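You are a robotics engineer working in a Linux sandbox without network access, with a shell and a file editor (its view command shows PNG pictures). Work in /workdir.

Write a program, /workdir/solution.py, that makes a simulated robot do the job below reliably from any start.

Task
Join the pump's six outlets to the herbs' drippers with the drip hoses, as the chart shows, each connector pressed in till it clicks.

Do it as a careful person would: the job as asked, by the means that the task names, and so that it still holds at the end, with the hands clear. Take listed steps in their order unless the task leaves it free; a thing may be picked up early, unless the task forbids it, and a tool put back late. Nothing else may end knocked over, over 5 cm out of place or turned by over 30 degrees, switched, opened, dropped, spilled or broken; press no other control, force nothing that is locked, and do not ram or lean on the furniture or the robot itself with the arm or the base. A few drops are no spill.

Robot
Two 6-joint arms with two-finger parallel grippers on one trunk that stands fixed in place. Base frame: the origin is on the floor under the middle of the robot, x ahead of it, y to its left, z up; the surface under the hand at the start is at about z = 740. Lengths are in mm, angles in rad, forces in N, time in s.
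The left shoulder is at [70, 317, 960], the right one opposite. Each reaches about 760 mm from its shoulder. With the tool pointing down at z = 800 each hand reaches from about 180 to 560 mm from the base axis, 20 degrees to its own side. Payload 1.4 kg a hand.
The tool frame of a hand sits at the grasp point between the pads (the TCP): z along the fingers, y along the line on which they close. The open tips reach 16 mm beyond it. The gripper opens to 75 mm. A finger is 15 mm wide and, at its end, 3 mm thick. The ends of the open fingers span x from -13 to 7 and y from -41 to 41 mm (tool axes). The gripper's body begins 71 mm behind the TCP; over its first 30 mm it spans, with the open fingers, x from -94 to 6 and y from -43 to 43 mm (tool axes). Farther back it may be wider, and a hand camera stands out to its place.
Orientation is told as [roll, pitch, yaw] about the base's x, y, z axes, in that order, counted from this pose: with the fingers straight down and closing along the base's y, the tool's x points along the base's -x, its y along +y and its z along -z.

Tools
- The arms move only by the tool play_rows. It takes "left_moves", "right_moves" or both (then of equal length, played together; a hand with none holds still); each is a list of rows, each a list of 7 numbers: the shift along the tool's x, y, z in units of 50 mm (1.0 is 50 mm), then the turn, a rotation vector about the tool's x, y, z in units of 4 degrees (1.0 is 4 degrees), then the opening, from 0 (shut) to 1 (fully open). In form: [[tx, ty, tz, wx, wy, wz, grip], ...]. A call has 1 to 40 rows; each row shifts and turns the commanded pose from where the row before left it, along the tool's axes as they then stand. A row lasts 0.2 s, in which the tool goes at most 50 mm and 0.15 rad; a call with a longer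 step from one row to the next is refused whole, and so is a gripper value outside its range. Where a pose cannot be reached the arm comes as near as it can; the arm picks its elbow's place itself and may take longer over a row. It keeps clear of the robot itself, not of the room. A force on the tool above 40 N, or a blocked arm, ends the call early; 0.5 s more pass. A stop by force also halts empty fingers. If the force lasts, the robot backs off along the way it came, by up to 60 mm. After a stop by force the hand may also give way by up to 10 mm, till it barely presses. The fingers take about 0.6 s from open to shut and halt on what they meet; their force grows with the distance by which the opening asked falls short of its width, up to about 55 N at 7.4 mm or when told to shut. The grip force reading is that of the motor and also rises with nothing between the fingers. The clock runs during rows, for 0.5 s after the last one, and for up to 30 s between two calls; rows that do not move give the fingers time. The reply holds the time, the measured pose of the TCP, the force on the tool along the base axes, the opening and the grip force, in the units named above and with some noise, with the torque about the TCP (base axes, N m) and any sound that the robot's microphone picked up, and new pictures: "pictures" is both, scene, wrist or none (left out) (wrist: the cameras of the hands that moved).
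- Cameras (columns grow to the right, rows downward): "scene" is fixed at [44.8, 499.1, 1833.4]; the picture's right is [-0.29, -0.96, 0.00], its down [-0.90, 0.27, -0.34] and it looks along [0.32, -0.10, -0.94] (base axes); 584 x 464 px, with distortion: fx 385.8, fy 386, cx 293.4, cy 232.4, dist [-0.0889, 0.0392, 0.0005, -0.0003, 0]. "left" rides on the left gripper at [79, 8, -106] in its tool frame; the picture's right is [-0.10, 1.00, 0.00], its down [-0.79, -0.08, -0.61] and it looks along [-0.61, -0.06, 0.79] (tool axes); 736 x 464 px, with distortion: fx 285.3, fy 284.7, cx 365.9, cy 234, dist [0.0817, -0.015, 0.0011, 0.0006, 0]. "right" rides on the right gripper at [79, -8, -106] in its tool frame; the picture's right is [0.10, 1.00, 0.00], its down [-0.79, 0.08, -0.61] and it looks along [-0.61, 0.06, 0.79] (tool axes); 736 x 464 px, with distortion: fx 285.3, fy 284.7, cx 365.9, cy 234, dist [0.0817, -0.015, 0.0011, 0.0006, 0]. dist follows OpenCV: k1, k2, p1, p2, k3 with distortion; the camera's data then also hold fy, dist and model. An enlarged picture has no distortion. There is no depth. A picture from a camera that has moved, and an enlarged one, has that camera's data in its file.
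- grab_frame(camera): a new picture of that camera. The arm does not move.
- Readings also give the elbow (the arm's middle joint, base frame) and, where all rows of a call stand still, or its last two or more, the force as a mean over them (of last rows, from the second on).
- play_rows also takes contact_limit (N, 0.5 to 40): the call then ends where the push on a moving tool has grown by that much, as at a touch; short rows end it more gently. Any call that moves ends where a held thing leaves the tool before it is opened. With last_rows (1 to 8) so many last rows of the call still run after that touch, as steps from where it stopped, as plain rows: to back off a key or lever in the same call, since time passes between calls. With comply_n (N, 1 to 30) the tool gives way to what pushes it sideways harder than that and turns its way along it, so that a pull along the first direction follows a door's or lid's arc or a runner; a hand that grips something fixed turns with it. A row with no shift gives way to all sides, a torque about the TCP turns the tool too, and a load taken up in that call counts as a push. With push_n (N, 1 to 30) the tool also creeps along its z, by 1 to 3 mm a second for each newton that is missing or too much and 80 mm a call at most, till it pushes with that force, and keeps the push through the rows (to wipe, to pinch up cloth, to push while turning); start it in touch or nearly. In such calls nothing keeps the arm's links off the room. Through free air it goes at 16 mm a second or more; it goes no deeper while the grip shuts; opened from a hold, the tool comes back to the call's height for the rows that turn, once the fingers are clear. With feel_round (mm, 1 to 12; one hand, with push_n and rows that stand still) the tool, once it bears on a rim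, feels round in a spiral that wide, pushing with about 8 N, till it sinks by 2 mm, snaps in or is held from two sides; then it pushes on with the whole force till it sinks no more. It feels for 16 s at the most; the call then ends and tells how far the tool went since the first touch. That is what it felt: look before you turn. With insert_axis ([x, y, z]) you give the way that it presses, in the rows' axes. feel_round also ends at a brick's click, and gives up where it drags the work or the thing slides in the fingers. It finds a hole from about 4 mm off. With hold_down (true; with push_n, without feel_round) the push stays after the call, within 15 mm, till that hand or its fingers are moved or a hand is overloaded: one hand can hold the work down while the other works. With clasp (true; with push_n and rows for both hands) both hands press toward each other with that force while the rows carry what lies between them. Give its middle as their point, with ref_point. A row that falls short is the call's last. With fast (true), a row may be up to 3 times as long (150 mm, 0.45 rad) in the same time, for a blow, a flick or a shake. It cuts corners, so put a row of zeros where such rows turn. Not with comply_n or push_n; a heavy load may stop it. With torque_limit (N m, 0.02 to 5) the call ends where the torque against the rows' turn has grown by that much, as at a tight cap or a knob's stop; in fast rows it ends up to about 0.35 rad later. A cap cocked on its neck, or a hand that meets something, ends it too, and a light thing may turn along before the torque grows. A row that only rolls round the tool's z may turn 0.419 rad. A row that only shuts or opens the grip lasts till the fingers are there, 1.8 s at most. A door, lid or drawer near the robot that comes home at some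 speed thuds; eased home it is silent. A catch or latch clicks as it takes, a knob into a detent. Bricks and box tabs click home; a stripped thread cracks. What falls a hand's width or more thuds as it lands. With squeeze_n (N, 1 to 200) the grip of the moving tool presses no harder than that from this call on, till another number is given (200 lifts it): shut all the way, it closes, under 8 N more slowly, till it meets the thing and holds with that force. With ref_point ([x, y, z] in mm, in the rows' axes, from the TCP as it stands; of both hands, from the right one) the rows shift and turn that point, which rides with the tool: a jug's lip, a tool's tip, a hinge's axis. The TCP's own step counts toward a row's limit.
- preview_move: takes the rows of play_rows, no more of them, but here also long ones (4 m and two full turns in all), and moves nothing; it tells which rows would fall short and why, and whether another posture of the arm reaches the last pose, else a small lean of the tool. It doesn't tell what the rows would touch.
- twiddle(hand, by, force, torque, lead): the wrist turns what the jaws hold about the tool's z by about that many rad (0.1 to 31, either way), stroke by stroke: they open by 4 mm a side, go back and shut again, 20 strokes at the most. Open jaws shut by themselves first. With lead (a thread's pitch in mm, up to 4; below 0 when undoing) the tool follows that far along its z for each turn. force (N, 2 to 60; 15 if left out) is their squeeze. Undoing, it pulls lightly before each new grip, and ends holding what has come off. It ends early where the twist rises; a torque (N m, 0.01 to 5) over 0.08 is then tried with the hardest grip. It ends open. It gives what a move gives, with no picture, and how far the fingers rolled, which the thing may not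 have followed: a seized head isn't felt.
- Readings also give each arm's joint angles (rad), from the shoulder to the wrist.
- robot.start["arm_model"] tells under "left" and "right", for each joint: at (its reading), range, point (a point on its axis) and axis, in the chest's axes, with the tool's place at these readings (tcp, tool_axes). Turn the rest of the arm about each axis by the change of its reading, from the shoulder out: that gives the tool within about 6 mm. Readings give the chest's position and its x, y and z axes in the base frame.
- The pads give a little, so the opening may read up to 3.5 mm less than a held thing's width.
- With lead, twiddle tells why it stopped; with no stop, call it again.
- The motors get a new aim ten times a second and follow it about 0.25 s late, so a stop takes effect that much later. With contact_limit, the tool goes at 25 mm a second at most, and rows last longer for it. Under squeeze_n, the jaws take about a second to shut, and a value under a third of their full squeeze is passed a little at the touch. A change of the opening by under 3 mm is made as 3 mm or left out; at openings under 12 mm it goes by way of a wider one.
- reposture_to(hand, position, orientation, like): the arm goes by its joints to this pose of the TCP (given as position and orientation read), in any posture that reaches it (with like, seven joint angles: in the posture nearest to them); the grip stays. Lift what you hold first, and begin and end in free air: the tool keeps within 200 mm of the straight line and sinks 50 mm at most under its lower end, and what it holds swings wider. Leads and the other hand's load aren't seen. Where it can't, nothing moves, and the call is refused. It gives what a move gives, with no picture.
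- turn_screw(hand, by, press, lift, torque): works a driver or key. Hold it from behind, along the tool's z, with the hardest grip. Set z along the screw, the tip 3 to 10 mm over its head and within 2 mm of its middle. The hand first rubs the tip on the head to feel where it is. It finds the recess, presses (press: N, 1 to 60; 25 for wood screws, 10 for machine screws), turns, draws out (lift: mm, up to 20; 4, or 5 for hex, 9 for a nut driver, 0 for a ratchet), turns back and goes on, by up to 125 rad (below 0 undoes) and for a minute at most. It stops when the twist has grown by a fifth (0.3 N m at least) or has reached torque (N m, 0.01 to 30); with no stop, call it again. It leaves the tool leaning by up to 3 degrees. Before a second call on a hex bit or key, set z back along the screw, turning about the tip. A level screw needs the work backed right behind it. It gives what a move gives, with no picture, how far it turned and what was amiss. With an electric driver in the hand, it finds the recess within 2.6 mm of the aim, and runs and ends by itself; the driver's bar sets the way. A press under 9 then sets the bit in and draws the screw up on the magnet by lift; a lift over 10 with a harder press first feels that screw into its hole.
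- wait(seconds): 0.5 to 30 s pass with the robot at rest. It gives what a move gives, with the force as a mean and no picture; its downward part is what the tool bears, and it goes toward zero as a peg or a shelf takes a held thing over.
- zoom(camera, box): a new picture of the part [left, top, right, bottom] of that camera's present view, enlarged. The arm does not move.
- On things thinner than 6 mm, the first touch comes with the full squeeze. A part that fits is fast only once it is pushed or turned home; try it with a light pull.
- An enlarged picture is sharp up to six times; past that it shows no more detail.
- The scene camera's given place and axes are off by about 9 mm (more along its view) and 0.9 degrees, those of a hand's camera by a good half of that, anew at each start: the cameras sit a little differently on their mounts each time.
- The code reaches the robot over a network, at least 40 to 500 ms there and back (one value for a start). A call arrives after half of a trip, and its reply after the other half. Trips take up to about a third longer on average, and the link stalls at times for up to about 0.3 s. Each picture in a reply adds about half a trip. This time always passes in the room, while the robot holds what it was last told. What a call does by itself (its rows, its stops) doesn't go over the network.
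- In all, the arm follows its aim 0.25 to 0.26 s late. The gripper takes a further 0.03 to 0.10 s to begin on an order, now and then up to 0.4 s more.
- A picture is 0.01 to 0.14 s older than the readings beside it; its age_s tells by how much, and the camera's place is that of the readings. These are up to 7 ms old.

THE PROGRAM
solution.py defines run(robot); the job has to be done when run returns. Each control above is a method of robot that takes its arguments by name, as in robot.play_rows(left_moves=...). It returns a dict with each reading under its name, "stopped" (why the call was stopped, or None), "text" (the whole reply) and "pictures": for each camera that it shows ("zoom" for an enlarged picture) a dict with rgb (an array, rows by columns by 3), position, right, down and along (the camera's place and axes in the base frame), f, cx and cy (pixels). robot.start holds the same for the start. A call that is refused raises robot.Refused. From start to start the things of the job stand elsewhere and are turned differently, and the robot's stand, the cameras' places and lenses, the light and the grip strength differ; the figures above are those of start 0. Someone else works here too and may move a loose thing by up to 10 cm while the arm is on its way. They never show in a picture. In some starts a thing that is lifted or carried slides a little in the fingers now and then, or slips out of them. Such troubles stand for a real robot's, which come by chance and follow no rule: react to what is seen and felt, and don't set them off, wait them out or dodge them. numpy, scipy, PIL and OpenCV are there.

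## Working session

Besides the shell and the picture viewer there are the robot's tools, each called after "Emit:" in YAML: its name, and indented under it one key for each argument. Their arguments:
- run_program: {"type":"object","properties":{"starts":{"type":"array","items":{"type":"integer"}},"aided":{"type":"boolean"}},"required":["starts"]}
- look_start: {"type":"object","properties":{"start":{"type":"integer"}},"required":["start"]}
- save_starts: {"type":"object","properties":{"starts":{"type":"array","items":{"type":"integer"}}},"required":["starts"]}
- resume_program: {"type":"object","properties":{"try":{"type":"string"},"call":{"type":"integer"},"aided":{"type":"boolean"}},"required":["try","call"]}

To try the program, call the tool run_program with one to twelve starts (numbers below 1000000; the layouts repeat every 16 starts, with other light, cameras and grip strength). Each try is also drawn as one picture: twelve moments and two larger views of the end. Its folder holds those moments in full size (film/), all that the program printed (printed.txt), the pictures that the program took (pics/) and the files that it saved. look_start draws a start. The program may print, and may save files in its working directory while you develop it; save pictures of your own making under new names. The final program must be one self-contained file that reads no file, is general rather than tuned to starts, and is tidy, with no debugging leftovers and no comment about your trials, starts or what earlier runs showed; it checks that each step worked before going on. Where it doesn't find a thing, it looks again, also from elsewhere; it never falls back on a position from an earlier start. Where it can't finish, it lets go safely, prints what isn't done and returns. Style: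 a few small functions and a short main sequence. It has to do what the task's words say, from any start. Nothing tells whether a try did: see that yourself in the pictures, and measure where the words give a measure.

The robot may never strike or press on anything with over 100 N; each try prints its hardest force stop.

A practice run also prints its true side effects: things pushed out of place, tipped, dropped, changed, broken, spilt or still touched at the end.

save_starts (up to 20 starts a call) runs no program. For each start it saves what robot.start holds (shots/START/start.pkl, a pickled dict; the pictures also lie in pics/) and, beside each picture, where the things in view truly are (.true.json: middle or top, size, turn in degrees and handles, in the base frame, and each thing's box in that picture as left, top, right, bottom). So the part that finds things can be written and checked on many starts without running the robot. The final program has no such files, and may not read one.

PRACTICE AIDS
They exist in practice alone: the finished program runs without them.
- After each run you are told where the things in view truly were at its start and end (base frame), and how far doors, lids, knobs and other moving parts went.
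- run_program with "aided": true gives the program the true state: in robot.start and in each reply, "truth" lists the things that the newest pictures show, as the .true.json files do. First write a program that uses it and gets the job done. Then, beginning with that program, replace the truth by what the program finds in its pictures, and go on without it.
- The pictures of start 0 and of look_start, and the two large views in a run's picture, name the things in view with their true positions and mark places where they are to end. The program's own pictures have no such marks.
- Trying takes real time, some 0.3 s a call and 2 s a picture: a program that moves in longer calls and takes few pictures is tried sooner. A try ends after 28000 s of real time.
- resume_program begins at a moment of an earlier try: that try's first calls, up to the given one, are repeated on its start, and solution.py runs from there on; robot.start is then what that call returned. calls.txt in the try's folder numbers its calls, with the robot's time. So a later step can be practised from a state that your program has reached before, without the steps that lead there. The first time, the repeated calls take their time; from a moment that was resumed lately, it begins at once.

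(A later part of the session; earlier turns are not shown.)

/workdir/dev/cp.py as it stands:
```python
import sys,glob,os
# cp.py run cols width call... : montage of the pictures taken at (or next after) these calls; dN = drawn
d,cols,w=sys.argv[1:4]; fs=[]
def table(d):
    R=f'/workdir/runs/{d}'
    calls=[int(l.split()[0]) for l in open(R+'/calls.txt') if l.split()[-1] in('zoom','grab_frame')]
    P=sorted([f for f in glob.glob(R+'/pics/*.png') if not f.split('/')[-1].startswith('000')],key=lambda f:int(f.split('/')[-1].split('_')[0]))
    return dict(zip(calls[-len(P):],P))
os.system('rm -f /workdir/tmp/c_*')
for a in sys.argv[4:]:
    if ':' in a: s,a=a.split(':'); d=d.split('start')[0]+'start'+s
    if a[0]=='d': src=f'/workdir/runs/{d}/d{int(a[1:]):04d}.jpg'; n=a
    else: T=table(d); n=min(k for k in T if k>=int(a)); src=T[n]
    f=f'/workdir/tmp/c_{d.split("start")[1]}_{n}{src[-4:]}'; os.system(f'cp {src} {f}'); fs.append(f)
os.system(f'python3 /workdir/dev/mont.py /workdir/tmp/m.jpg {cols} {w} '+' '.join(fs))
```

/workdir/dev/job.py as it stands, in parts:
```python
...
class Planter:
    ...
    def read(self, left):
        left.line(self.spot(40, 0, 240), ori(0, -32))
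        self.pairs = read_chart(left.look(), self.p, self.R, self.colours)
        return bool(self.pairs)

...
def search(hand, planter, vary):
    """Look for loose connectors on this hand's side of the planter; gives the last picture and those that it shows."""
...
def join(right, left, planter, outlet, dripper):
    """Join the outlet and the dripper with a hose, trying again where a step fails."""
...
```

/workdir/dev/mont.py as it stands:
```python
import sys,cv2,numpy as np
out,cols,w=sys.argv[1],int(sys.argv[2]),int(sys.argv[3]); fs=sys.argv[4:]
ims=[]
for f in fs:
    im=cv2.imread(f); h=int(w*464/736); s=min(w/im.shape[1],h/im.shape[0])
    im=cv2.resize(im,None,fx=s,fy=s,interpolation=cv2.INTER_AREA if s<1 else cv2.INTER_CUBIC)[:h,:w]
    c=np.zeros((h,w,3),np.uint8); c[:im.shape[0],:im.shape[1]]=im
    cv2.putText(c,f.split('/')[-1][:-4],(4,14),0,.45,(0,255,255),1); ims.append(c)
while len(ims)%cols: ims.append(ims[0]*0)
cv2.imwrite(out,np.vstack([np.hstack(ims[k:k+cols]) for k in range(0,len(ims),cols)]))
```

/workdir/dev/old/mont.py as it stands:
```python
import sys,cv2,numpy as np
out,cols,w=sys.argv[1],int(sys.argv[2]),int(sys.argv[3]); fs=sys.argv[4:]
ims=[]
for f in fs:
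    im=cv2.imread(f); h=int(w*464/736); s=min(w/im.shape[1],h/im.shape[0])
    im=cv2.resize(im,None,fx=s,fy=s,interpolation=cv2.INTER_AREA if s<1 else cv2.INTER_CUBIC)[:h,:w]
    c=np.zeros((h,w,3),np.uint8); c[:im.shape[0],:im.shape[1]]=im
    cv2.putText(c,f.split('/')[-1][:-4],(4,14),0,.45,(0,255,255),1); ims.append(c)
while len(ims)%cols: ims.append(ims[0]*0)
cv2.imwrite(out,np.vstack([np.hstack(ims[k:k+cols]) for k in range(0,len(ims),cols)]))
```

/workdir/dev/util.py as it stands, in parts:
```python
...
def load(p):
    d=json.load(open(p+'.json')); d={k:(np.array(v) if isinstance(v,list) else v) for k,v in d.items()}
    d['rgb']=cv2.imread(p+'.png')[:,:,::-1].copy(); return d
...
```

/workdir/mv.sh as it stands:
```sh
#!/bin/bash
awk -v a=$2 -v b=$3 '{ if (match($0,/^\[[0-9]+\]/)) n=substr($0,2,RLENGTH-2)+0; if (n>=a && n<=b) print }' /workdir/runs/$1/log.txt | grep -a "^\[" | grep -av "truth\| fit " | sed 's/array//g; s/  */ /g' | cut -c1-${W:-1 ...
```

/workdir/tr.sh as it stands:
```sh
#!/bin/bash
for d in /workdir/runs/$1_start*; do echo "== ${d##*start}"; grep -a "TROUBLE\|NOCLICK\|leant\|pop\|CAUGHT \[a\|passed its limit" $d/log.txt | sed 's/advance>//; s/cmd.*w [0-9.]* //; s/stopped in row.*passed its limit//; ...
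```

Emit:
run_program:
  starts: [514,531,403,354,355,371,291,290,402,530,499,370]
  aided: true

```text
start 514: the program ran to its end; ended at 981 s after 602 calls; force stops 0; side effects: none; picture: runs/056_start514/film.png
truly, at the start (base frame, mm): drip hose middle [377.0, -65.0, 742.0]; hose connector middle [282.0, -78.0, 747.0], turned 83.0 degrees; hose connector middle [285.0, -38.0, 747.0], turned -92.0 degrees; drip hose middle [299.0, 645.0, 742.0]; hose connector middle [316.0, 739.0, 747.0], turned -25.0 degrees; hose connector middle [354.0, 724.0, 747.0], turned 160.0 degrees; drip hose middle [430.0, 663.0, 742.0]; hose connector middle [410.0, 756.0, 747.0], turned -2.0 degrees; hose connector middle [450.0, 756.0, 747.0], turned -178.0 degrees; drip hose middle [506.0, 684.0, 742.0]; hose connector middle [483.0, 777.0, 747.0], turned 0.0 degrees; hose connector middle [523.0, 778.0, 747.0], turned -176.0 degrees; drip hose middle [470.0, 62.0, 744.0]; hose connector middle [377.0, 46.0, 747.0], turned -70.0 degrees; hose connector middle [376.0, 85.0, 747.0], turned 94.0 degrees; drip hose middle [454.0, -164.0, 742.0]
truly, at the end (base frame, mm): drip hose middle [373.0, 299.0, 836.0]; hose connector middle [298.0, 264.0, 807.0], turned 147.0 degrees; hose connector middle [369.0, 357.0, 833.0], turned -32.0 degrees; drip hose middle [299.0, 645.0, 742.0]; hose connector middle [316.0, 739.0, 747.0], turned -25.0 degrees; hose connector middle [354.0, 724.0, 747.0], turned 160.0 degrees; drip hose middle [430.0, 663.0, 742.0]; hose connector middle [410.0, 756.0, 747.0], turned -2.0 degrees; hose connector middle [450.0, 756.0, 747.0], turned -178.0 degrees; drip hose middle [506.0, 684.0, 742.0]; hose connector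 middle [483.0, 777.0, 747.0], turned 0.0 degrees; hose connector middle [523.0, 778.0, 747.0], turned -176.0 degrees; drip hose middle [343.0, 408.0, 874.0]; hose connector middle [370.0, 423.0, 833.0], turned -30.0 degrees; hose connector middle [297.0, 424.0, 807.0], turned -148.0 degrees; drip hose middle [375.0, 427.0, 838.0]
cut short

start 531: the program ran to its end; ended at 1356 s after 821 calls; force stops 0; side effects: none; picture: runs/056_start531/film.png
truly, at the start (base frame, mm): drip hose middle [426.0, -112.0, 742.0]; hose connector middle [342.0, -157.0, 747.0], turned 104.0 degrees; hose connector middle [331.0, -118.0, 747.0], turned -72.0 degrees; drip hose middle [427.0, 619.0, 744.0]; hose connector middle [385.0, 705.0, 747.0], turned 11.0 degrees; hose connector middle [424.0, 715.0, 747.0], turned 15.0 degrees; drip hose middle [482.0, 613.0, 742.0]; hose connector middle [460.0, 707.0, 747.0], turned -2.0 degrees; hose connector middle [500.0, 707.0, 747.0], turned -177.0 degrees; drip hose middle [556.0, 624.0, 742.0]; hose connector middle [534.0, 717.0, 747.0], turned -1.0 degrees; hose connector middle [574.0, 718.0, 747.0], turned -176.0 degrees; drip hose middle [547.0, 64.0, 745.0]; hose connector middle [475.0, 3.0, 747.0], turned -60.0 degrees; hose connector middle [454.0, 38.0, 747.0], turned 123.0 degrees; drip hose middle [590.0, -178.0, 742.0]
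truly, at the end (base frame, mm): drip hose middle [430.0, 392.0, 850.0]; hose connector middle [417.0, 453.0, 834.0], turned -22.0 degrees; hose connector middle [352.0, 344.0, 807.0], turned -8.0 degrees; drip hose middle [427.0, 619.0, 744.0]; hose connector middle [424.0, 715.0, 747.0], turned 15.0 degrees; drip hose middle [482.0, 613.0, 742.0]; hose connector middle [460.0, 707.0, 747.0], turned -2.0 degrees; hose connector middle [500.0, 707.0, 747.0], turned -177.0 degrees; drip hose middle [556.0, 624.0, 742.0]; hose connector middle [534.0, 717.0, 747.0], turned -1.0 degrees; hose connector middle [574.0, 718.0, 747.0], turned -176.0 degrees; drip hose middle [425.0, 369.0, 866.0]; hose connector middle [350.0, 384.0, 807.0], turned -68.0 degrees; hose connector middle [422.0, 387.0, 834.0], turned -19.0 degrees; drip hose middle [430.0, 255.0, 828.0]; hose connector middle [360.0, 224.0, 807.0], turned 151.0 degrees
cut short

start 403: the program ran to its end; ended at 931 s after 642 calls; force stops 0; side effects: none; picture: runs/056_start403/film.png
truly, at the start (base frame, mm): drip hose middle [426.0, -112.0, 742.0]; hose connector middle [342.0, -157.0, 747.0], turned 104.0 degrees; hose connector middle [331.0, -118.0, 747.0], turned -72.0 degrees; drip hose middle [427.0, 619.0, 744.0]; hose connector middle [386.0, 705.0, 747.0], turned 11.0 degrees; hose connector middle [424.0, 715.0, 747.0], turned 15.0 degrees; drip hose middle [482.0, 613.0, 742.0]; hose connector middle [460.0, 706.0, 747.0], turned -2.0 degrees; hose connector middle [500.0, 706.0, 747.0], turned -177.0 degrees; drip hose middle [556.0, 624.0, 742.0]; hose connector middle [534.0, 716.0, 747.0], turned -1.0 degrees; hose connector middle [574.0, 717.0, 747.0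], turned -176.0 degrees; drip hose middle [547.0, 64.0, 745.0]; hose connector middle [475.0, 3.0, 747.0], turned -60.0 degrees; hose connector middle [454.0, 37.0, 747.0], turned 123.0 degrees; drip hose middle [590.0, -178.0, 742.0]
truly, at the end (base frame, mm): drip hose middle [431.0, 392.0, 849.0]; hose connector middle [417.0, 453.0, 833.0], turned -15.0 degrees; hose connector middle [352.0, 344.0, 807.0], turned -7.0 degrees; drip hose middle [427.0, 619.0, 744.0]; hose connector middle [386.0, 705.0, 747.0], turned 11.0 degrees; hose connector middle [424.0, 715.0, 747.0], turned 15.0 degrees; drip hose middle [482.0, 613.0, 742.0]; hose connector middle [460.0, 706.0, 747.0], turned -2.0 degrees; hose connector middle [500.0, 706.0, 747.0], turned -177.0 degrees; drip hose middle [556.0, 624.0, 742.0]; hose connector middle [534.0, 716.0, 747.0], turned -1.0 degrees; hose connector middle [574.0, 717.0, 747.0], turned -176.0 degrees; drip hose middle [423.0, 370.0, 849.0]; hose connector middle [349.0, 384.0, 807.0], turned 112.0 degrees; hose connector middle [421.0, 388.0, 833.0], turned -145.0 degrees; drip hose middle [435.0, 264.0, 837.0]
cut short

start 354: the program ran to its end; ended at 988 s after 625 calls; force stops 0; side effects: none; picture: runs/056_start354/film.png
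truly, at the start (base frame, mm): drip hose middle [377.0, -65.0, 742.0]; hose connector middle [282.0, -78.0, 747.0], turned 83.0 degrees; hose connector middle [285.0, -38.0, 747.0], turned -92.0 degrees; drip hose middle [299.0, 645.0, 742.0]; hose connector middle [316.0, 739.0, 747.0], turned -25.0 degrees; hose connector middle [354.0, 724.0, 747.0], turned 160.0 degrees; drip hose middle [430.0, 663.0, 742.0]; hose connector middle [410.0, 756.0, 747.0], turned -2.0 degrees; hose connector middle [450.0, 756.0, 747.0], turned -178.0 degrees; drip hose middle [506.0, 684.0, 742.0]; hose connector middle [483.0, 777.0, 747.0], turned 0.0 degrees; hose connector middle [523.0, 778.0, 747.0], turned -176.0 degrees; drip hose middle [470.0, 62.0, 744.0]; hose connector middle [377.0, 46.0, 747.0], turned -70.0 degrees; hose connector middle [376.0, 85.0, 747.0], turned 94.0 degrees; drip hose middle [454.0, -164.0, 742.0]
truly, at the end (base frame, mm): drip hose middle [373.0, 299.0, 836.0]; hose connector middle [298.0, 264.0, 807.0], turned 149.0 degrees; hose connector middle [369.0, 357.0, 833.0], turned -22.0 degrees; drip hose middle [299.0, 645.0, 742.0]; hose connector middle [316.0, 739.0, 747.0], turned -25.0 degrees; hose connector middle [354.0, 724.0, 747.0], turned 160.0 degrees; drip hose middle [430.0, 663.0, 742.0]; hose connector middle [410.0, 756.0, 747.0], turned -2.0 degrees; hose connector middle [450.0, 756.0, 747.0], turned -178.0 degrees; drip hose middle [506.0, 684.0, 742.0]; hose connector middle [483.0, 777.0, 747.0], turned 0.0 degrees; hose connector middle [523.0, 778.0, 747.0], turned -176.0 degrees; drip hose middle [351.0, 390.0, 851.0]; hose connector middle [369.0, 423.0, 833.0], turned -28.0 degrees; hose connector middle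 [297.0, 424.0, 807.0], turned -56.0 degrees; drip hose middle [377.0, 418.0, 855.0]
cut short

start 355: the program ran to its end; ended at 1010 s after 669 calls; force stops 0; side effects: none; picture: runs/056_start355/film.png
truly, at the start (base frame, mm): drip hose middle [426.0, -112.0, 742.0]; hose connector middle [342.0, -157.0, 747.0], turned 104.0 degrees; hose connector middle [331.0, -118.0, 747.0], turned -72.0 degrees; drip hose middle [427.0, 619.0, 744.0]; hose connector middle [386.0, 705.0, 747.0], turned 11.0 degrees; hose connector middle [424.0, 715.0, 747.0], turned 15.0 degrees; drip hose middle [482.0, 613.0, 742.0]; hose connector middle [460.0, 706.0, 747.0], turned -2.0 degrees; hose connector middle [500.0, 706.0, 747.0], turned -177.0 degrees; drip hose middle [556.0, 624.0, 742.0]; hose connector middle [534.0, 716.0, 747.0], turned -1.0 degrees; hose connector middle [574.0, 717.0, 747.0], turned -176.0 degrees; drip hose middle [547.0, 64.0, 745.0]; hose connector middle [475.0, 3.0, 747.0], turned -60.0 degrees; hose connector middle [454.0, 37.0, 747.0], turned 123.0 degrees; drip hose middle [590.0, -178.0, 742.0]
truly, at the end (base frame, mm): drip hose middle [431.0, 391.0, 855.0]; hose connector middle [417.0, 453.0, 833.0], turned -20.0 degrees; hose connector middle [352.0, 344.0, 807.0], turned -8.0 degrees; drip hose middle [427.0, 619.0, 744.0]; hose connector middle [386.0, 705.0, 747.0], turned 11.0 degrees; hose connector middle [424.0, 715.0, 747.0], turned 15.0 degrees; drip hose middle [482.0, 613.0, 742.0]; hose connector middle [460.0, 706.0, 747.0], turned -2.0 degrees; hose connector middle [500.0, 706.0, 747.0], turned -177.0 degrees; drip hose middle [556.0, 624.0, 742.0]; hose connector middle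 [534.0, 716.0, 747.0], turned -1.0 degrees; hose connector middle [574.0, 717.0, 747.0], turned -176.0 degrees; drip hose middle [403.0, 378.0, 879.0]; hose connector middle [422.0, 388.0, 833.0], turned -10.0 degrees; hose connector middle [349.0, 384.0, 807.0], turned -120.0 degrees; drip hose middle [438.0, 265.0, 856.0]
cut short

start 371: the program ran to its end; ended at 1011 s after 645 calls; force stops 0; side effects: none; picture: runs/056_start371/film.png
truly, at the start (base frame, mm): drip hose middle [426.0, -112.0, 742.0]; hose connector middle [342.0, -157.0, 747.0], turned 104.0 degrees; hose connector middle [331.0, -118.0, 747.0], turned -72.0 degrees; drip hose middle [427.0, 619.0, 744.0]; hose connector middle [386.0, 705.0, 747.0], turned 11.0 degrees; hose connector middle [424.0, 715.0, 747.0], turned 15.0 degrees; drip hose middle [482.0, 613.0, 742.0]; hose connector middle [460.0, 706.0, 747.0], turned -2.0 degrees; hose connector middle [500.0, 706.0, 747.0], turned -177.0 degrees; drip hose middle [556.0, 624.0, 742.0]; hose connector middle [534.0, 716.0, 747.0], turned -1.0 degrees; hose connector middle [574.0, 717.0, 747.0], turned -176.0 degrees; drip hose middle [547.0, 64.0, 745.0]; hose connector middle [475.0, 3.0, 747.0], turned -60.0 degrees; hose connector middle [454.0, 37.0, 747.0], turned 123.0 degrees; drip hose middle [590.0, -178.0, 742.0]
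truly, at the end (base frame, mm): drip hose middle [431.0, 392.0, 851.0]; hose connector middle [417.0, 453.0, 834.0], turned -19.0 degrees; hose connector middle [352.0, 344.0, 807.0], turned -6.0 degrees; drip hose middle [427.0, 619.0, 744.0]; hose connector middle [386.0, 705.0, 747.0], turned 11.0 degrees; hose connector middle [424.0, 715.0, 747.0], turned 15.0 degrees; drip hose middle [482.0, 613.0, 742.0]; hose connector middle [460.0, 706.0, 747.0], turned -2.0 degrees; hose connector middle [500.0, 706.0, 747.0], turned -177.0 degrees; drip hose middle [556.0, 624.0, 742.0]; hose connector middle [534.0, 716.0, 747.0], turned -1.0 degrees; hose connector middle [574.0, 717.0, 747.0], turned -176.0 degrees; drip hose middle [423.0, 373.0, 853.0]; hose connector middle [349.0, 384.0, 807.0], turned 108.0 degrees; hose connector middle [421.0, 388.0, 834.0], turned -169.0 degrees; drip hose middle [438.0, 261.0, 861.0]
cut short

start 291: the program ran to its end; ended at 1821 s after 980 calls; force stops 0; side effects: none; picture: runs/056_start291/film.png
truly, at the start (base frame, mm): drip hose middle [426.0, -112.0, 742.0]; hose connector middle [342.0, -157.0, 747.0], turned 104.0 degrees; hose connector middle [331.0, -118.0, 747.0], turned -72.0 degrees; drip hose middle [427.0, 619.0, 744.0]; hose connector middle [386.0, 705.0, 747.0], turned 11.0 degrees; hose connector middle [424.0, 715.0, 747.0], turned 15.0 degrees; drip hose middle [482.0, 613.0, 742.0]; hose connector middle [460.0, 706.0, 747.0], turned -2.0 degrees; hose connector middle [500.0, 706.0, 747.0], turned -177.0 degrees; drip hose middle [556.0, 624.0, 742.0]; hose connector middle [534.0, 716.0, 747.0], turned -1.0 degrees; hose connector middle [574.0, 717.0,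 747.0], turned -176.0 degrees; drip hose middle [547.0, 64.0, 745.0]; hose connector middle [475.0, 3.0, 747.0], turned -60.0 degrees; hose connector middle [454.0, 37.0, 747.0], turned 123.0 degrees; drip hose middle [590.0, -178.0, 742.0]
truly, at the end (base frame, mm): drip hose middle [430.0, 390.0, 858.0]; hose connector middle [417.0, 453.0, 833.0], turned -17.0 degrees; hose connector middle [352.0, 344.0, 807.0], turned -9.0 degrees; drip hose middle [427.0, 619.0, 744.0]; hose connector middle [386.0, 705.0, 747.0], turned 11.0 degrees; hose connector middle [424.0, 715.0, 747.0], turned 15.0 degrees; drip hose middle [482.0, 613.0, 742.0]; hose connector middle [460.0, 706.0, 747.0], turned -2.0 degrees; hose connector middle [500.0, 706.0, 747.0], turned -177.0 degrees; drip hose middle [556.0, 624.0, 742.0]; hose connector middle [534.0, 716.0, 747.0], turned -1.0 degrees; hose connector middle [574.0, 717.0, 747.0], turned -176.0 degrees; drip hose middle [378.0, -166.0, 748.0]; hose connector middle [411.0, -293.0, 749.0], turned -80.0 degrees; hose connector middle [346.0, -168.0, 749.0], turned 13.0 degrees; drip hose middle [440.0, 274.0, 848.0]
cut short

start 290: the program ran to its end; ended at 836 s after 568 calls; force stops 0; side effects: none; picture: runs/056_start290/film.png
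truly, at the start (base frame, mm): drip hose middle [377.0, -65.0, 742.0]; hose connector middle [282.0, -78.0, 747.0], turned 83.0 degrees; hose connector middle [285.0, -38.0, 747.0], turned -92.0 degrees; drip hose middle [299.0, 645.0, 742.0]; hose connector middle [316.0, 739.0, 747.0], turned -25.0 degrees; hose connector middle [354.0, 724.0, 747.0], turned 160.0 degrees; drip hose middle [430.0, 663.0, 742.0]; hose connector middle [410.0, 756.0, 747.0], turned -2.0 degrees; hose connector middle [450.0, 756.0, 747.0], turned -178.0 degrees; drip hose middle [506.0, 684.0, 742.0]; hose connector middle [483.0, 777.0, 747.0], turned 0.0 degrees; hose connector middle [523.0, 778.0, 747.0], turned -176.0 degrees; drip hose middle [470.0, 62.0, 744.0]; hose connector middle [377.0, 46.0, 747.0], turned -70.0 degrees; hose connector middle [376.0, 85.0, 747.0], turned 94.0 degrees; drip hose middle [454.0, -164.0, 742.0]
truly, at the end (base frame, mm): drip hose middle [373.0, 299.0, 836.0]; hose connector middle [298.0, 264.0, 807.0], turned 147.0 degrees; hose connector middle [369.0, 357.0, 833.0], turned -31.0 degrees; drip hose middle [299.0, 645.0, 742.0]; hose connector middle [316.0, 739.0, 747.0], turned -25.0 degrees; hose connector middle [354.0, 724.0, 747.0], turned 160.0 degrees; drip hose middle [430.0, 663.0, 742.0]; hose connector middle [410.0, 756.0, 747.0], turned -2.0 degrees; hose connector middle [450.0, 756.0, 747.0], turned -178.0 degrees; drip hose middle [506.0, 684.0, 742.0]; hose connector middle [483.0, 777.0, 747.0], turned 0.0 degrees; hose connector middle [523.0, 778.0, 747.0], turned -176.0 degrees; drip hose middle [371.0, 405.0, 845.0]; hose connector middle [297.0, 424.0, 807.0], turned 99.0 degrees; hose connector middle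 [369.0, 423.0, 833.0], turned -170.0 degrees; drip hose middle [375.0, 427.0, 837.0]
cut short

start 402: the program ran to its end; ended at 1077 s after 616 calls; force stops 0; side effects: none; picture: runs/056_start402/film.png
truly, at the start (base frame, mm): drip hose middle [377.0, -65.0, 742.0]; hose connector middle [282.0, -78.0, 747.0], turned 83.0 degrees; hose connector middle [285.0, -38.0, 747.0], turned -92.0 degrees; drip hose middle [299.0, 645.0, 742.0]; hose connector middle [316.0, 739.0, 747.0], turned -25.0 degrees; hose connector middle [354.0, 724.0, 747.0], turned 160.0 degrees; drip hose middle [430.0, 663.0, 742.0]; hose connector middle [410.0, 756.0, 747.0], turned -2.0 degrees; hose connector middle [450.0, 756.0, 747.0], turned -178.0 degrees; drip hose middle [506.0, 684.0, 742.0]; hose connector middle [483.0, 777.0, 747.0], turned 0.0 degrees; hose connector middle [523.0, 778.0, 747.0], turned -176.0 degrees; drip hose middle [470.0, 62.0, 744.0]; hose connector middle [377.0, 46.0, 747.0], turned -70.0 degrees; hose connector middle [376.0, 85.0, 747.0], turned 94.0 degrees; drip hose middle [454.0, -164.0, 742.0]
truly, at the end (base frame, mm): drip hose middle [374.0, 299.0, 840.0]; hose connector middle [298.0, 264.0, 808.0], turned 149.0 degrees; hose connector middle [369.0, 357.0, 833.0], turned -12.0 degrees; drip hose middle [299.0, 645.0, 742.0]; hose connector middle [316.0, 739.0, 747.0], turned -25.0 degrees; hose connector middle [354.0, 724.0, 747.0], turned 160.0 degrees; drip hose middle [430.0, 663.0, 742.0]; hose connector middle [410.0, 756.0, 747.0], turned -2.0 degrees; hose connector middle [450.0, 756.0, 747.0], turned -178.0 degrees; drip hose middle [506.0, 684.0, 742.0]; hose connector middle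 [483.0, 777.0, 747.0], turned 0.0 degrees; hose connector middle [523.0, 778.0, 747.0], turned -176.0 degrees; drip hose middle [371.0, 410.0, 838.0]; hose connector middle [369.0, 423.0, 833.0], turned -170.0 degrees; hose connector middle [297.0, 424.0, 807.0], turned -152.0 degrees; drip hose middle [374.0, 424.0, 836.0]
cut short

start 530: the program ran to its end; ended at 907 s after 609 calls; force stops 0; side effects: none; picture: runs/056_start530/film.png
truly, at the start (base frame, mm): drip hose middle [377.0, -65.0, 742.0]; hose connector middle [282.0, -78.0, 747.0], turned 83.0 degrees; hose connector middle [285.0, -38.0, 747.0], turned -92.0 degrees; drip hose middle [299.0, 645.0, 742.0]; hose connector middle [316.0, 739.0, 747.0], turned -25.0 degrees; hose connector middle [353.0, 724.0, 747.0], turned 160.0 degrees; drip hose middle [430.0, 663.0, 742.0]; hose connector middle [410.0, 757.0, 747.0], turned -2.0 degrees; hose connector middle [450.0, 757.0, 747.0], turned -177.0 degrees; drip hose middle [505.0, 684.0, 742.0]; hose connector middle [482.0, 777.0, 747.0], turned 0.0 degrees; hose connector middle [523.0, 778.0, 747.0], turned -176.0 degrees; drip hose middle [470.0, 63.0, 744.0]; hose connector middle [377.0, 46.0, 747.0], turned -70.0 degrees; hose connector middle [376.0, 86.0, 747.0], turned 94.0 degrees; drip hose middle [454.0, -164.0, 742.0]
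truly, at the end (base frame, mm): drip hose middle [373.0, 299.0, 836.0]; hose connector middle [297.0, 264.0, 807.0], turned 146.0 degrees; hose connector middle [369.0, 357.0, 833.0], turned -29.0 degrees; drip hose middle [299.0, 645.0, 742.0]; hose connector middle [316.0, 739.0, 747.0], turned -25.0 degrees; hose connector middle [353.0, 724.0, 747.0], turned 160.0 degrees; drip hose middle [430.0, 663.0, 742.0]; hose connector middle [410.0, 757.0, 747.0], turned -2.0 degrees; hose connector middle [450.0, 757.0, 747.0], turned -177.0 degrees; drip hose middle [505.0, 684.0, 742.0]; hose connector middle [482.0, 777.0, 747.0], turned 0.0 degrees; hose connector middle [523.0, 778.0, 747.0], turned -176.0 degrees; drip hose middle [363.0, 392.0, 864.0]; hose connector middle [296.0, 424.0, 807.0], turned 104.0 degrees; hose connector middle [369.0, 423.0, 834.0], turned -28.0 degrees; drip hose middle [376.0, 419.0, 855.0]
cut short

start 499: the program ran to its end; ended at 1715 s after 954 calls; force stops 0; side effects: none; picture: runs/056_start499/film.png
truly, at the start (base frame, mm): drip hose middle [426.0, -112.0, 742.0]; hose connector middle [342.0, -157.0, 747.0], turned 104.0 degrees; hose connector middle [331.0, -118.0, 747.0], turned -72.0 degrees; drip hose middle [427.0, 619.0, 744.0]; hose connector middle [386.0, 705.0, 747.0], turned 11.0 degrees; hose connector middle [424.0, 715.0, 747.0], turned 15.0 degrees; drip hose middle [482.0, 613.0, 742.0]; hose connector middle [460.0, 706.0, 747.0], turned -2.0 degrees; hose connector middle [500.0, 706.0, 747.0], turned -177.0 degrees; drip hose middle [556.0, 624.0, 742.0]; hose connector middle [534.0, 716.0, 747.0], turned -1.0 degrees; hose connector middle [574.0, 717.0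, 747.0], turned -176.0 degrees; drip hose middle [547.0, 64.0, 745.0]; hose connector middle [475.0, 3.0, 747.0], turned -60.0 degrees; hose connector middle [454.0, 37.0, 747.0], turned 123.0 degrees; drip hose middle [590.0, -178.0, 742.0]
truly, at the end (base frame, mm): drip hose middle [431.0, 391.0, 855.0]; hose connector middle [417.0, 453.0, 833.0], turned -18.0 degrees; hose connector middle [352.0, 344.0, 807.0], turned -6.0 degrees; drip hose middle [427.0, 619.0, 744.0]; hose connector middle [386.0, 705.0, 747.0], turned 11.0 degrees; hose connector middle [424.0, 715.0, 747.0], turned 15.0 degrees; drip hose middle [482.0, 613.0, 742.0]; hose connector middle [460.0, 706.0, 747.0], turned -2.0 degrees; hose connector middle [500.0, 706.0, 747.0], turned -177.0 degrees; drip hose middle [556.0, 624.0, 742.0]; hose connector middle [534.0, 716.0, 747.0], turned -1.0 degrees; hose connector middle [574.0, 717.0, 747.0], turned -176.0 degrees; drip hose middle [446.0, -175.0, 762.0]; hose connector middle [388.0, -170.0, 747.0], turned 19.0 degrees; hose connector middle [443.0, -171.0, 747.0], turned -66.0 degrees; drip hose middle [438.0, 265.0, 857.0]
cut short

start 370: the program ran to its end; ended at 924 s after 565 calls; force stops 0; side effects: none; picture: runs/056_start370/film.png
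truly, at the start (base frame, mm): drip hose middle [377.0, -65.0, 742.0]; hose connector middle [282.0, -78.0, 747.0], turned 83.0 degrees; hose connector middle [285.0, -38.0, 747.0], turned -92.0 degrees; drip hose middle [299.0, 645.0, 742.0]; hose connector middle [316.0, 739.0, 747.0], turned -25.0 degrees; hose connector middle [354.0, 724.0, 747.0], turned 160.0 degrees; drip hose middle [430.0, 663.0, 742.0]; hose connector middle [410.0, 756.0, 747.0], turned -2.0 degrees; hose connector middle [450.0, 756.0, 747.0], turned -178.0 degrees; drip hose middle [506.0, 684.0, 742.0]; hose connector middle [483.0, 777.0, 747.0], turned 0.0 degrees; hose connector middle [523.0, 778.0, 747.0], turned -176.0 degrees; drip hose middle [470.0, 62.0, 744.0]; hose connector middle [377.0, 46.0, 747.0], turned -70.0 degrees; hose connector middle [376.0, 85.0, 747.0], turned 94.0 degrees; drip hose middle [454.0, -164.0, 742.0]
truly, at the end (base frame, mm): drip hose middle [374.0, 299.0, 840.0]; hose connector middle [298.0, 264.0, 808.0], turned 148.0 degrees; hose connector middle [369.0, 357.0, 833.0], turned -14.0 degrees; drip hose middle [299.0, 645.0, 742.0]; hose connector middle [354.0, 724.0, 747.0], turned 160.0 degrees; drip hose middle [430.0, 663.0, 742.0]; hose connector middle [410.0, 756.0, 747.0], turned -2.0 degrees; hose connector middle [450.0, 756.0, 747.0], turned -178.0 degrees; drip hose middle [506.0, 684.0, 742.0]; hose connector middle [483.0, 777.0, 747.0], turned 0.0 degrees; hose connector middle [523.0, 778.0, 747.0], turned -176.0 degrees; drip hose middle [371.0, 411.0, 837.0]; hose connector middle [369.0, 423.0, 833.0], turned -178.0 degrees; hose connector middle [297.0, 424.0, 807.0], turned -153.0 degrees; drip hose middle [374.0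, 424.0, 836.0]; hose connector middle [298.0, 384.0, 807.0], turned 126.0 degrees
cut short
```

```bash
cd /workdir; for s in 514 354 290 402 530 370 531 403 355 371 291 499; do echo "== $s"; grep -a "TROUBLE\|NOCLICK\|FREED" runs/056_start$s/log.txt | sed 's/advance>//g; s/array.*//; s/; the commanded pose[^>]*one / /' | cut -c1-120 | awk '{k=$2$3$4$5$6$7; if (k==p) {n++} else { if (n) print "   x"n+1; n=0; print } p=k} END{if(n)print "   x"n+1}' | head -12; done
cat > dev/t59.py <<'E'
import re,glob,os,sys
args=[]
for s in sys.argv[2:]:
    L=open(f'runs/{sys.argv[1]}_start{s}/log.txt',errors='ignore').read()
    n=int(re.search(r'\[(\d+)\] FREED',L)[1])
    sc=[int(x) for x in re.findall(r'\[(\d+)\] lying',L) if int(x)>n]
    sc=sorted(set(sc))
    args+=[f'{s}:{n+1}',f'{s}:{[x for x in sc if x>n+8][0]}']
os.system(f'python3 dev/cp.py {sys.argv[1]}_start{sys.argv[2]} 4 480 '+' '.join(args))
E
python3 dev/t59.py 056 514 354 290 402 530 370 531 403 355 371 291 499
```

```text
== 514
[408] FREED
[415] TROUBLE the left hand fell short fetch>free_caught>straighten>lift_any>pick_waist>reach_down>line>route>play
== 354
[150] TROUBLE the second end does not lie free take_second_end
[441] FREED
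[448] TROUBLE the left hand fell short fetch>free_caught>straighten>lift_any>pick_waist>reach_down>line>route>play
== 290
[398] FREED
== 402
[468] FREED
== 530
[427] FREED
== 370
[427] FREED
== 531
[458] FREED
[540] TROUBLE a connector slipped from the right hand plug_first_end>lift_both_ends>route>play
[579] TROUBLE a hose is taut plug_first_end>plug_in>find_hole>hover>steer
[665] TROUBLE a pin did not find its hole plug_first_end>plug_in>find_hole
[668] TROUBLE a hose is taut plug_first_end>plug_in>follow>steer
[714] TROUBLE a hose is taut plug_first_end>plug_in>find_hole>hover>steer
== 403
[463] FREED
== 355
[445] FREED
[624] TROUBLE a connector is not where it was pass_second_end>hand_over>take_rear>track
== 371
[143] TROUBLE a connector is not where it was pass_second_end>hand_over>take_rear>track
[474] FREED
== 291
[463] FREED
[551] TROUBLE a connector slipped from the right hand plug_first_end>plug_in>find_hole>hover>steer>line>route>play
   x2
[628] TROUBLE a hose is taut plug_first_end>plug_in>find_hole>hover>steer
[721] TROUBLE a pin did not find its hole plug_first_end>plug_in>find_hole
[724] TROUBLE a hose is taut plug_first_end>plug_in>follow>steer
[761] TROUBLE a connector slipped from the right hand plug_first_end>lift_both_ends>route>play
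   x4
[900] TROUBLE a hose is taut plug_first_end>plug_in>find_hole>hover>steer
[910] TROUBLE a hose is taut plug_first_end>plug_in>find_hole>centre>steer
[913] TROUBLE a hose is taut plug_first_end>plug_in>follow>steer
[951] TROUBLE the right hand missed the pin of a connector take_second_end>pick_if_clear>pick_pin>clasp
== 499
[445] FREED
[546] TROUBLE the second end does not lie free take_second_end
   x6
[945] TROUBLE the right hand missed the pin of a connector fetch>take_first_end>pick_pin>clasp
```

View /workdir/tmp/m.jpg

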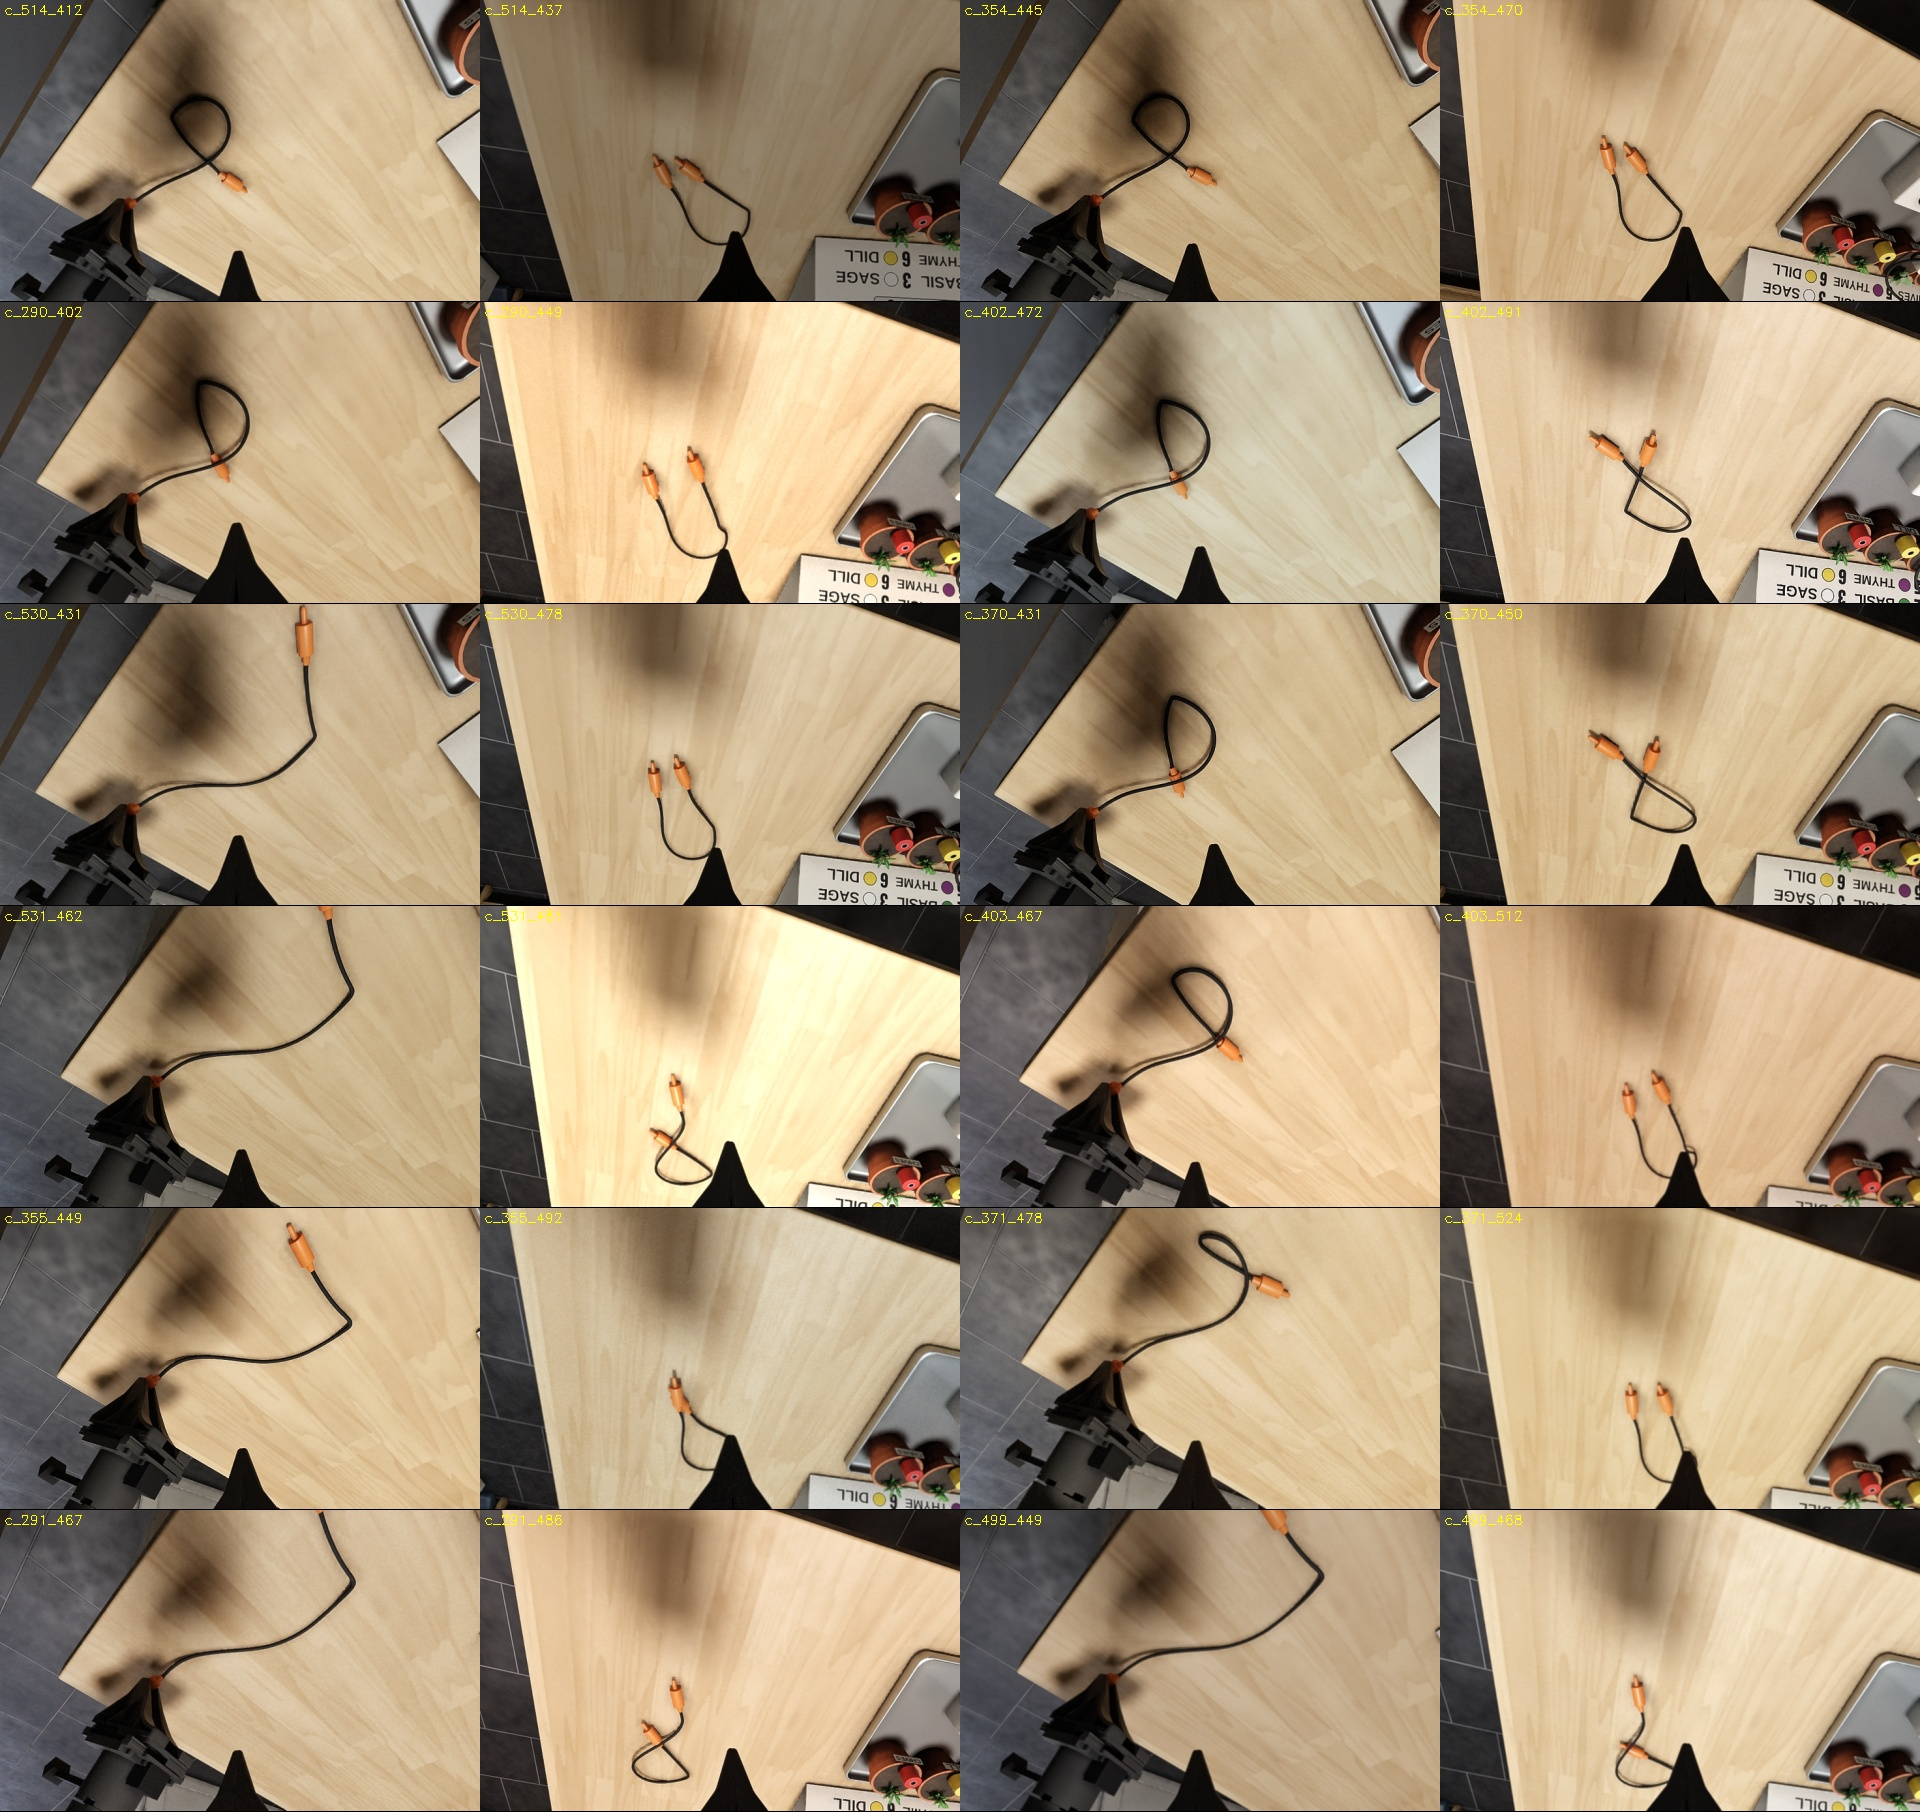

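```bash
cd /workdir; for s in 514 354 290 530 403 355 371; do n=$(grep -a FREED runs/056_start$s/log.txt | tr -d '[' | cut -d']' -f1); echo $s $(./mv.sh 056_start$s $((n+4)) $((n+4)) | grep lying | cut -c1-100); done; ./mv.sh 056_start355 445 480 | cut -c1-130; grep -a "^\[46[78]\].*truth" runs/056_start291/log.txt | head -2 | cut -c1-300; python3 - <<'E'
import pickle
for s in (514,531):
    p=pickle.load(open(f'/workdir/runs/056_start{s}/state.pkl','rb'))['planter']; print(p['bench'],p['origin'],p['flat'][:,0])
E
```

```text
514 [412] lying (([ 379.7 , -121.9 , 749.38]), ([1. , 0.09, 0.01]))
354 [445] lying (([ 390.25, -116.2 , 753.57]), ([0.98, 0.22, 0.01]))
290 [402] lying (([ 360.82, -128.06, 754.01]), ([ 0.93, -0.37, 0.01]))
530 [431] lying (([298.32, 36.63, 753.17]), ([-0.83, 0.56, -0.01]))
403 [467] lying (([406.99, -89.47, 734.76]), ([ 1. , 0.03, -0.02]))
355 [449] lying (([335.87, -8.8 , 741.75]), ([-0.99, 0.15, -0. ]))
371 [478] lying (([405.42, -26.96, 737.12]), ([0.92, 0.38, 0. ]))
[445] L t 698.9 22 cmd [ 251. 491. 1060.] err [-2.7 -1.6 10.1] [1.2 0.2 0.5] F [ 0.1 -0.7 -0.9] w 25.8 
[445] FREED
[446] R t 701.1 8 cmd [ 558.8 -287.9 1040. ] err [ 1.3 1.4 -1.1] [-0.3 0.4 0.1] F [ 0.4 -0.6 -0.7] w 12.2 
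[447] R t 708.2 32 cmd [ 326.1 -253. 775. ] err [-0.7 -0.8 1.3] [-0.1 0.1 0.1] F [ 0.3 0.3 -0.2] w 12.2 
[448] L t 712.1 16 cmd [ 292.8 -44.8 1020. ] err [ 0.8 0.2 -0.8] [0.8 0.4 0.7] F [-3.2 4. -2.6] w 0.0 
[449] lying (([335.87, -8.8 , 741.75]), ([-0.99, 0.15, -0. ]))
[450] L t 714.4 6 cmd [346.8 -10.5 820.8] err [-1.5 1.2 -0.3] [ 0.4 -0.1 -0.2] F [-0.9 1.6 0.6] w 27.9 
[452] L t 715.8 2 cmd [344.7 -23.2 770.9] err [-0.5 1.9 -0.5] [0.5 0.1 0.1] F [-0.8 2.3 0.8] w 27.9 
[454] L t 717.2 2 cmd [345.6 -27.1 761.1] err [-0.7 2.4 -0.6] [0.5 0.1 0.2] F [-0.7 1.2 1.6] w 27.9 
[455] L t 719.0 6 cmd [345.6 -27.1 761.1] err [-0.7 2.3 -0.5] [0.5 0.1 0.1] F [-0.8 0.6 0.2] w 27.9 
[456] L t 720.1 2 cmd [345.6 -27.1 758.5] err [-0. 2.2 0.3] [0.4 0. 0.2] F [0.3 0.3 1.3] w 27.9 
[457] L t 721.2 2 cmd [345.6 -27.1 755.9] err [-0.2 2.1 1. ] [0.5 0.1 0.2] F [1.2 0.1 3.6] w 27.9 
[458] L t 722.2 2 cmd [345.6 -27.1 753.3] err [-0.3 2.2 3.1] [0.5 0.1 0.2] F [-0.2 0.4 7. ] w 27.9 
[458] clasp waist (([12.26, -2.17, 10.06]), ([ 0.98, 0. , -0.2 ]))
[459] L t 723.5 2 cmd [345.6 -27.1 753.3] err [-0.3 6.9 2.6] [ 1.8 0.3 -0.1] F [-1.1 2.4 6.5] w 12.6 
[460] L t 724.8 3 cmd [345.6 -27.1 793.3] err [ 0.2 2.9 -2.6] [ 0.9 -0.1 0. ] F [ 0.7 -0.1 -1.2] w 12.6 
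[461] L t 728.5 15 cmd [402.2 -4.4 795. ] err [ 0.8 1.3 -0.7] [ 0.6 -0.1 0.4] F [-4. 3.4 0.1] w 12.6 
[462] R t 729.3 1 cmd [ 320.3 -272.1 795. ] err [-0.8 0.3 -0.6] [-0.1 0.3 0.1] F [ 0.1 0.5 -3.1] w 12.2 
[463] R t 730.2 1 cmd [ 317.4 -281.7 795. ] err [ 0.3 -0.2 -0.1] [-0. 0.1 0.1] F [ 0.7 0. -0.8] w 12.2 
[464] R t 731.1 1 cmd [ 314.4 -291.3 795. ] err [-0.3 0.1 0.4] [-0.2 0.1 0.1] F [ 0.1 1.2 -1.1] w 12.2 
[465] R t 731.9 1 cmd [ 311.5 -300.8 795. ] err [-1.2 0.2 0.4] [-0.1 0.2 0.1] F [ 0.2 0.9 -0.8] w 12.2 
[466] R t 732.8 1 cmd [ 308.6 -310.4 795. ] err [-0.5 0.1 0. ] [-0.2 0.1 0.1] F [-0.7 1. 0.2] w 12.2 
[467] R t 733.7 1 cmd [ 305.7 -320. 795. ] err [-1. -0.1 0.1] [-0.3 0.2 0.1] F [-1.1 1.8 0.3] w 12.2 
[468] R t 734.6 1 cmd [ 302.8 -329.5 795. ] err [-0.6 0.2 -0.1] [-0.3 0.2 0.1] F [-0.6 0.6 -1.4] w 12.2 
[469] R t 735.4 1 cmd [ 299.8 -339.1 795. ] err [-0.3 -0.5 0.5] [-0.3 0.1 0.1] F [-0.7 1.1 -0.1] w 12.2 
[470] R t 736.3 1 cmd [ 296.9 -348.6 795. ] err [-0.7 0.2 0.7] [-0.2 0.3 0.2] F [-0.1 0.8 -0.5] w 12.2 
[471] R t 737.2 1 cmd [ 294. -358.2 795. ] err [-0.7 0.7 0.2] [0.1 0.2 0.2] F [-0.4 1.8 0.1] w 12.2 
[472] R t 738.0 1 cmd [ 291.1 -367.8 795. ] err [0. 2.9 1.1] [ 0.6 -0.1 0.1] F [ 1.7 0.8 -1.5] w 12.2 
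[473] R t 738.9 1 cmd [ 288.1 -377.3 795. ] err [-0.6 5.8 2.2] [ 1.6 -0.1 0.1] F [ 1.1 3.7 -0.4] w 12.2 
[475] R t 740.6 4 cmd [ 320.3 -272.1 795. ] err [-0.8 0.4 0.3] [0.3 0.1 0.3] F [-1.6 -0.5 0.6] w 12.2 
[476] L t 741.9 2 cmd [402.2 -4.4 795. ] err [ 0.2 0.3 -0.9] [0.4 0.1 0.3] F [-1.2 1. -0.6] w 25.5 
[477] L t 743.5 5 cmd [404.7 3.9 884.2] err [-0.3 0.1 -2.9] [0.6 0.3 0.4] F [-0.1 1.2 -1.7] w 25.5 
[478] L t 749.4 26 cmd [ 251. 491. 1060.] err [-1.9 -0.6 3.5] [ 0.6 0.2 -0. ] F [-0.9 -0.6 -2.2] w 25.5 
[479] R t 751.7 8 cmd [ 320.1 -272.1 1070. ] err [ 0.4 0.3 -0.5] [-0.1 0.2 -0.1] F [ 0. -0.2 -1.9] w 12.2 
[480] R t 756.6 21 cmd [ 445. -159.6 811.4] err [ 0.7 -0.5 0.8] [-0.2 -0.1 -0.1] F [ 0.1 -0.2 0.9] w 12.2 
[467]    truth [([417.0, 453.0, 833.0], 0), ([352.0, 344.0, 807.0], 1), ([326.0, -248.0, 762.0], 100)]
[330.         -70.79495801 740.        ] [301.57713622 329.95765409 740.        ] [ 0.99949257 -0.03185279  0.        ]
[ 370.         -108.72069391  740.        ] [347.29318237 289.20086662 740.        ] [0.99867031 0.05155208 0.        ]
```

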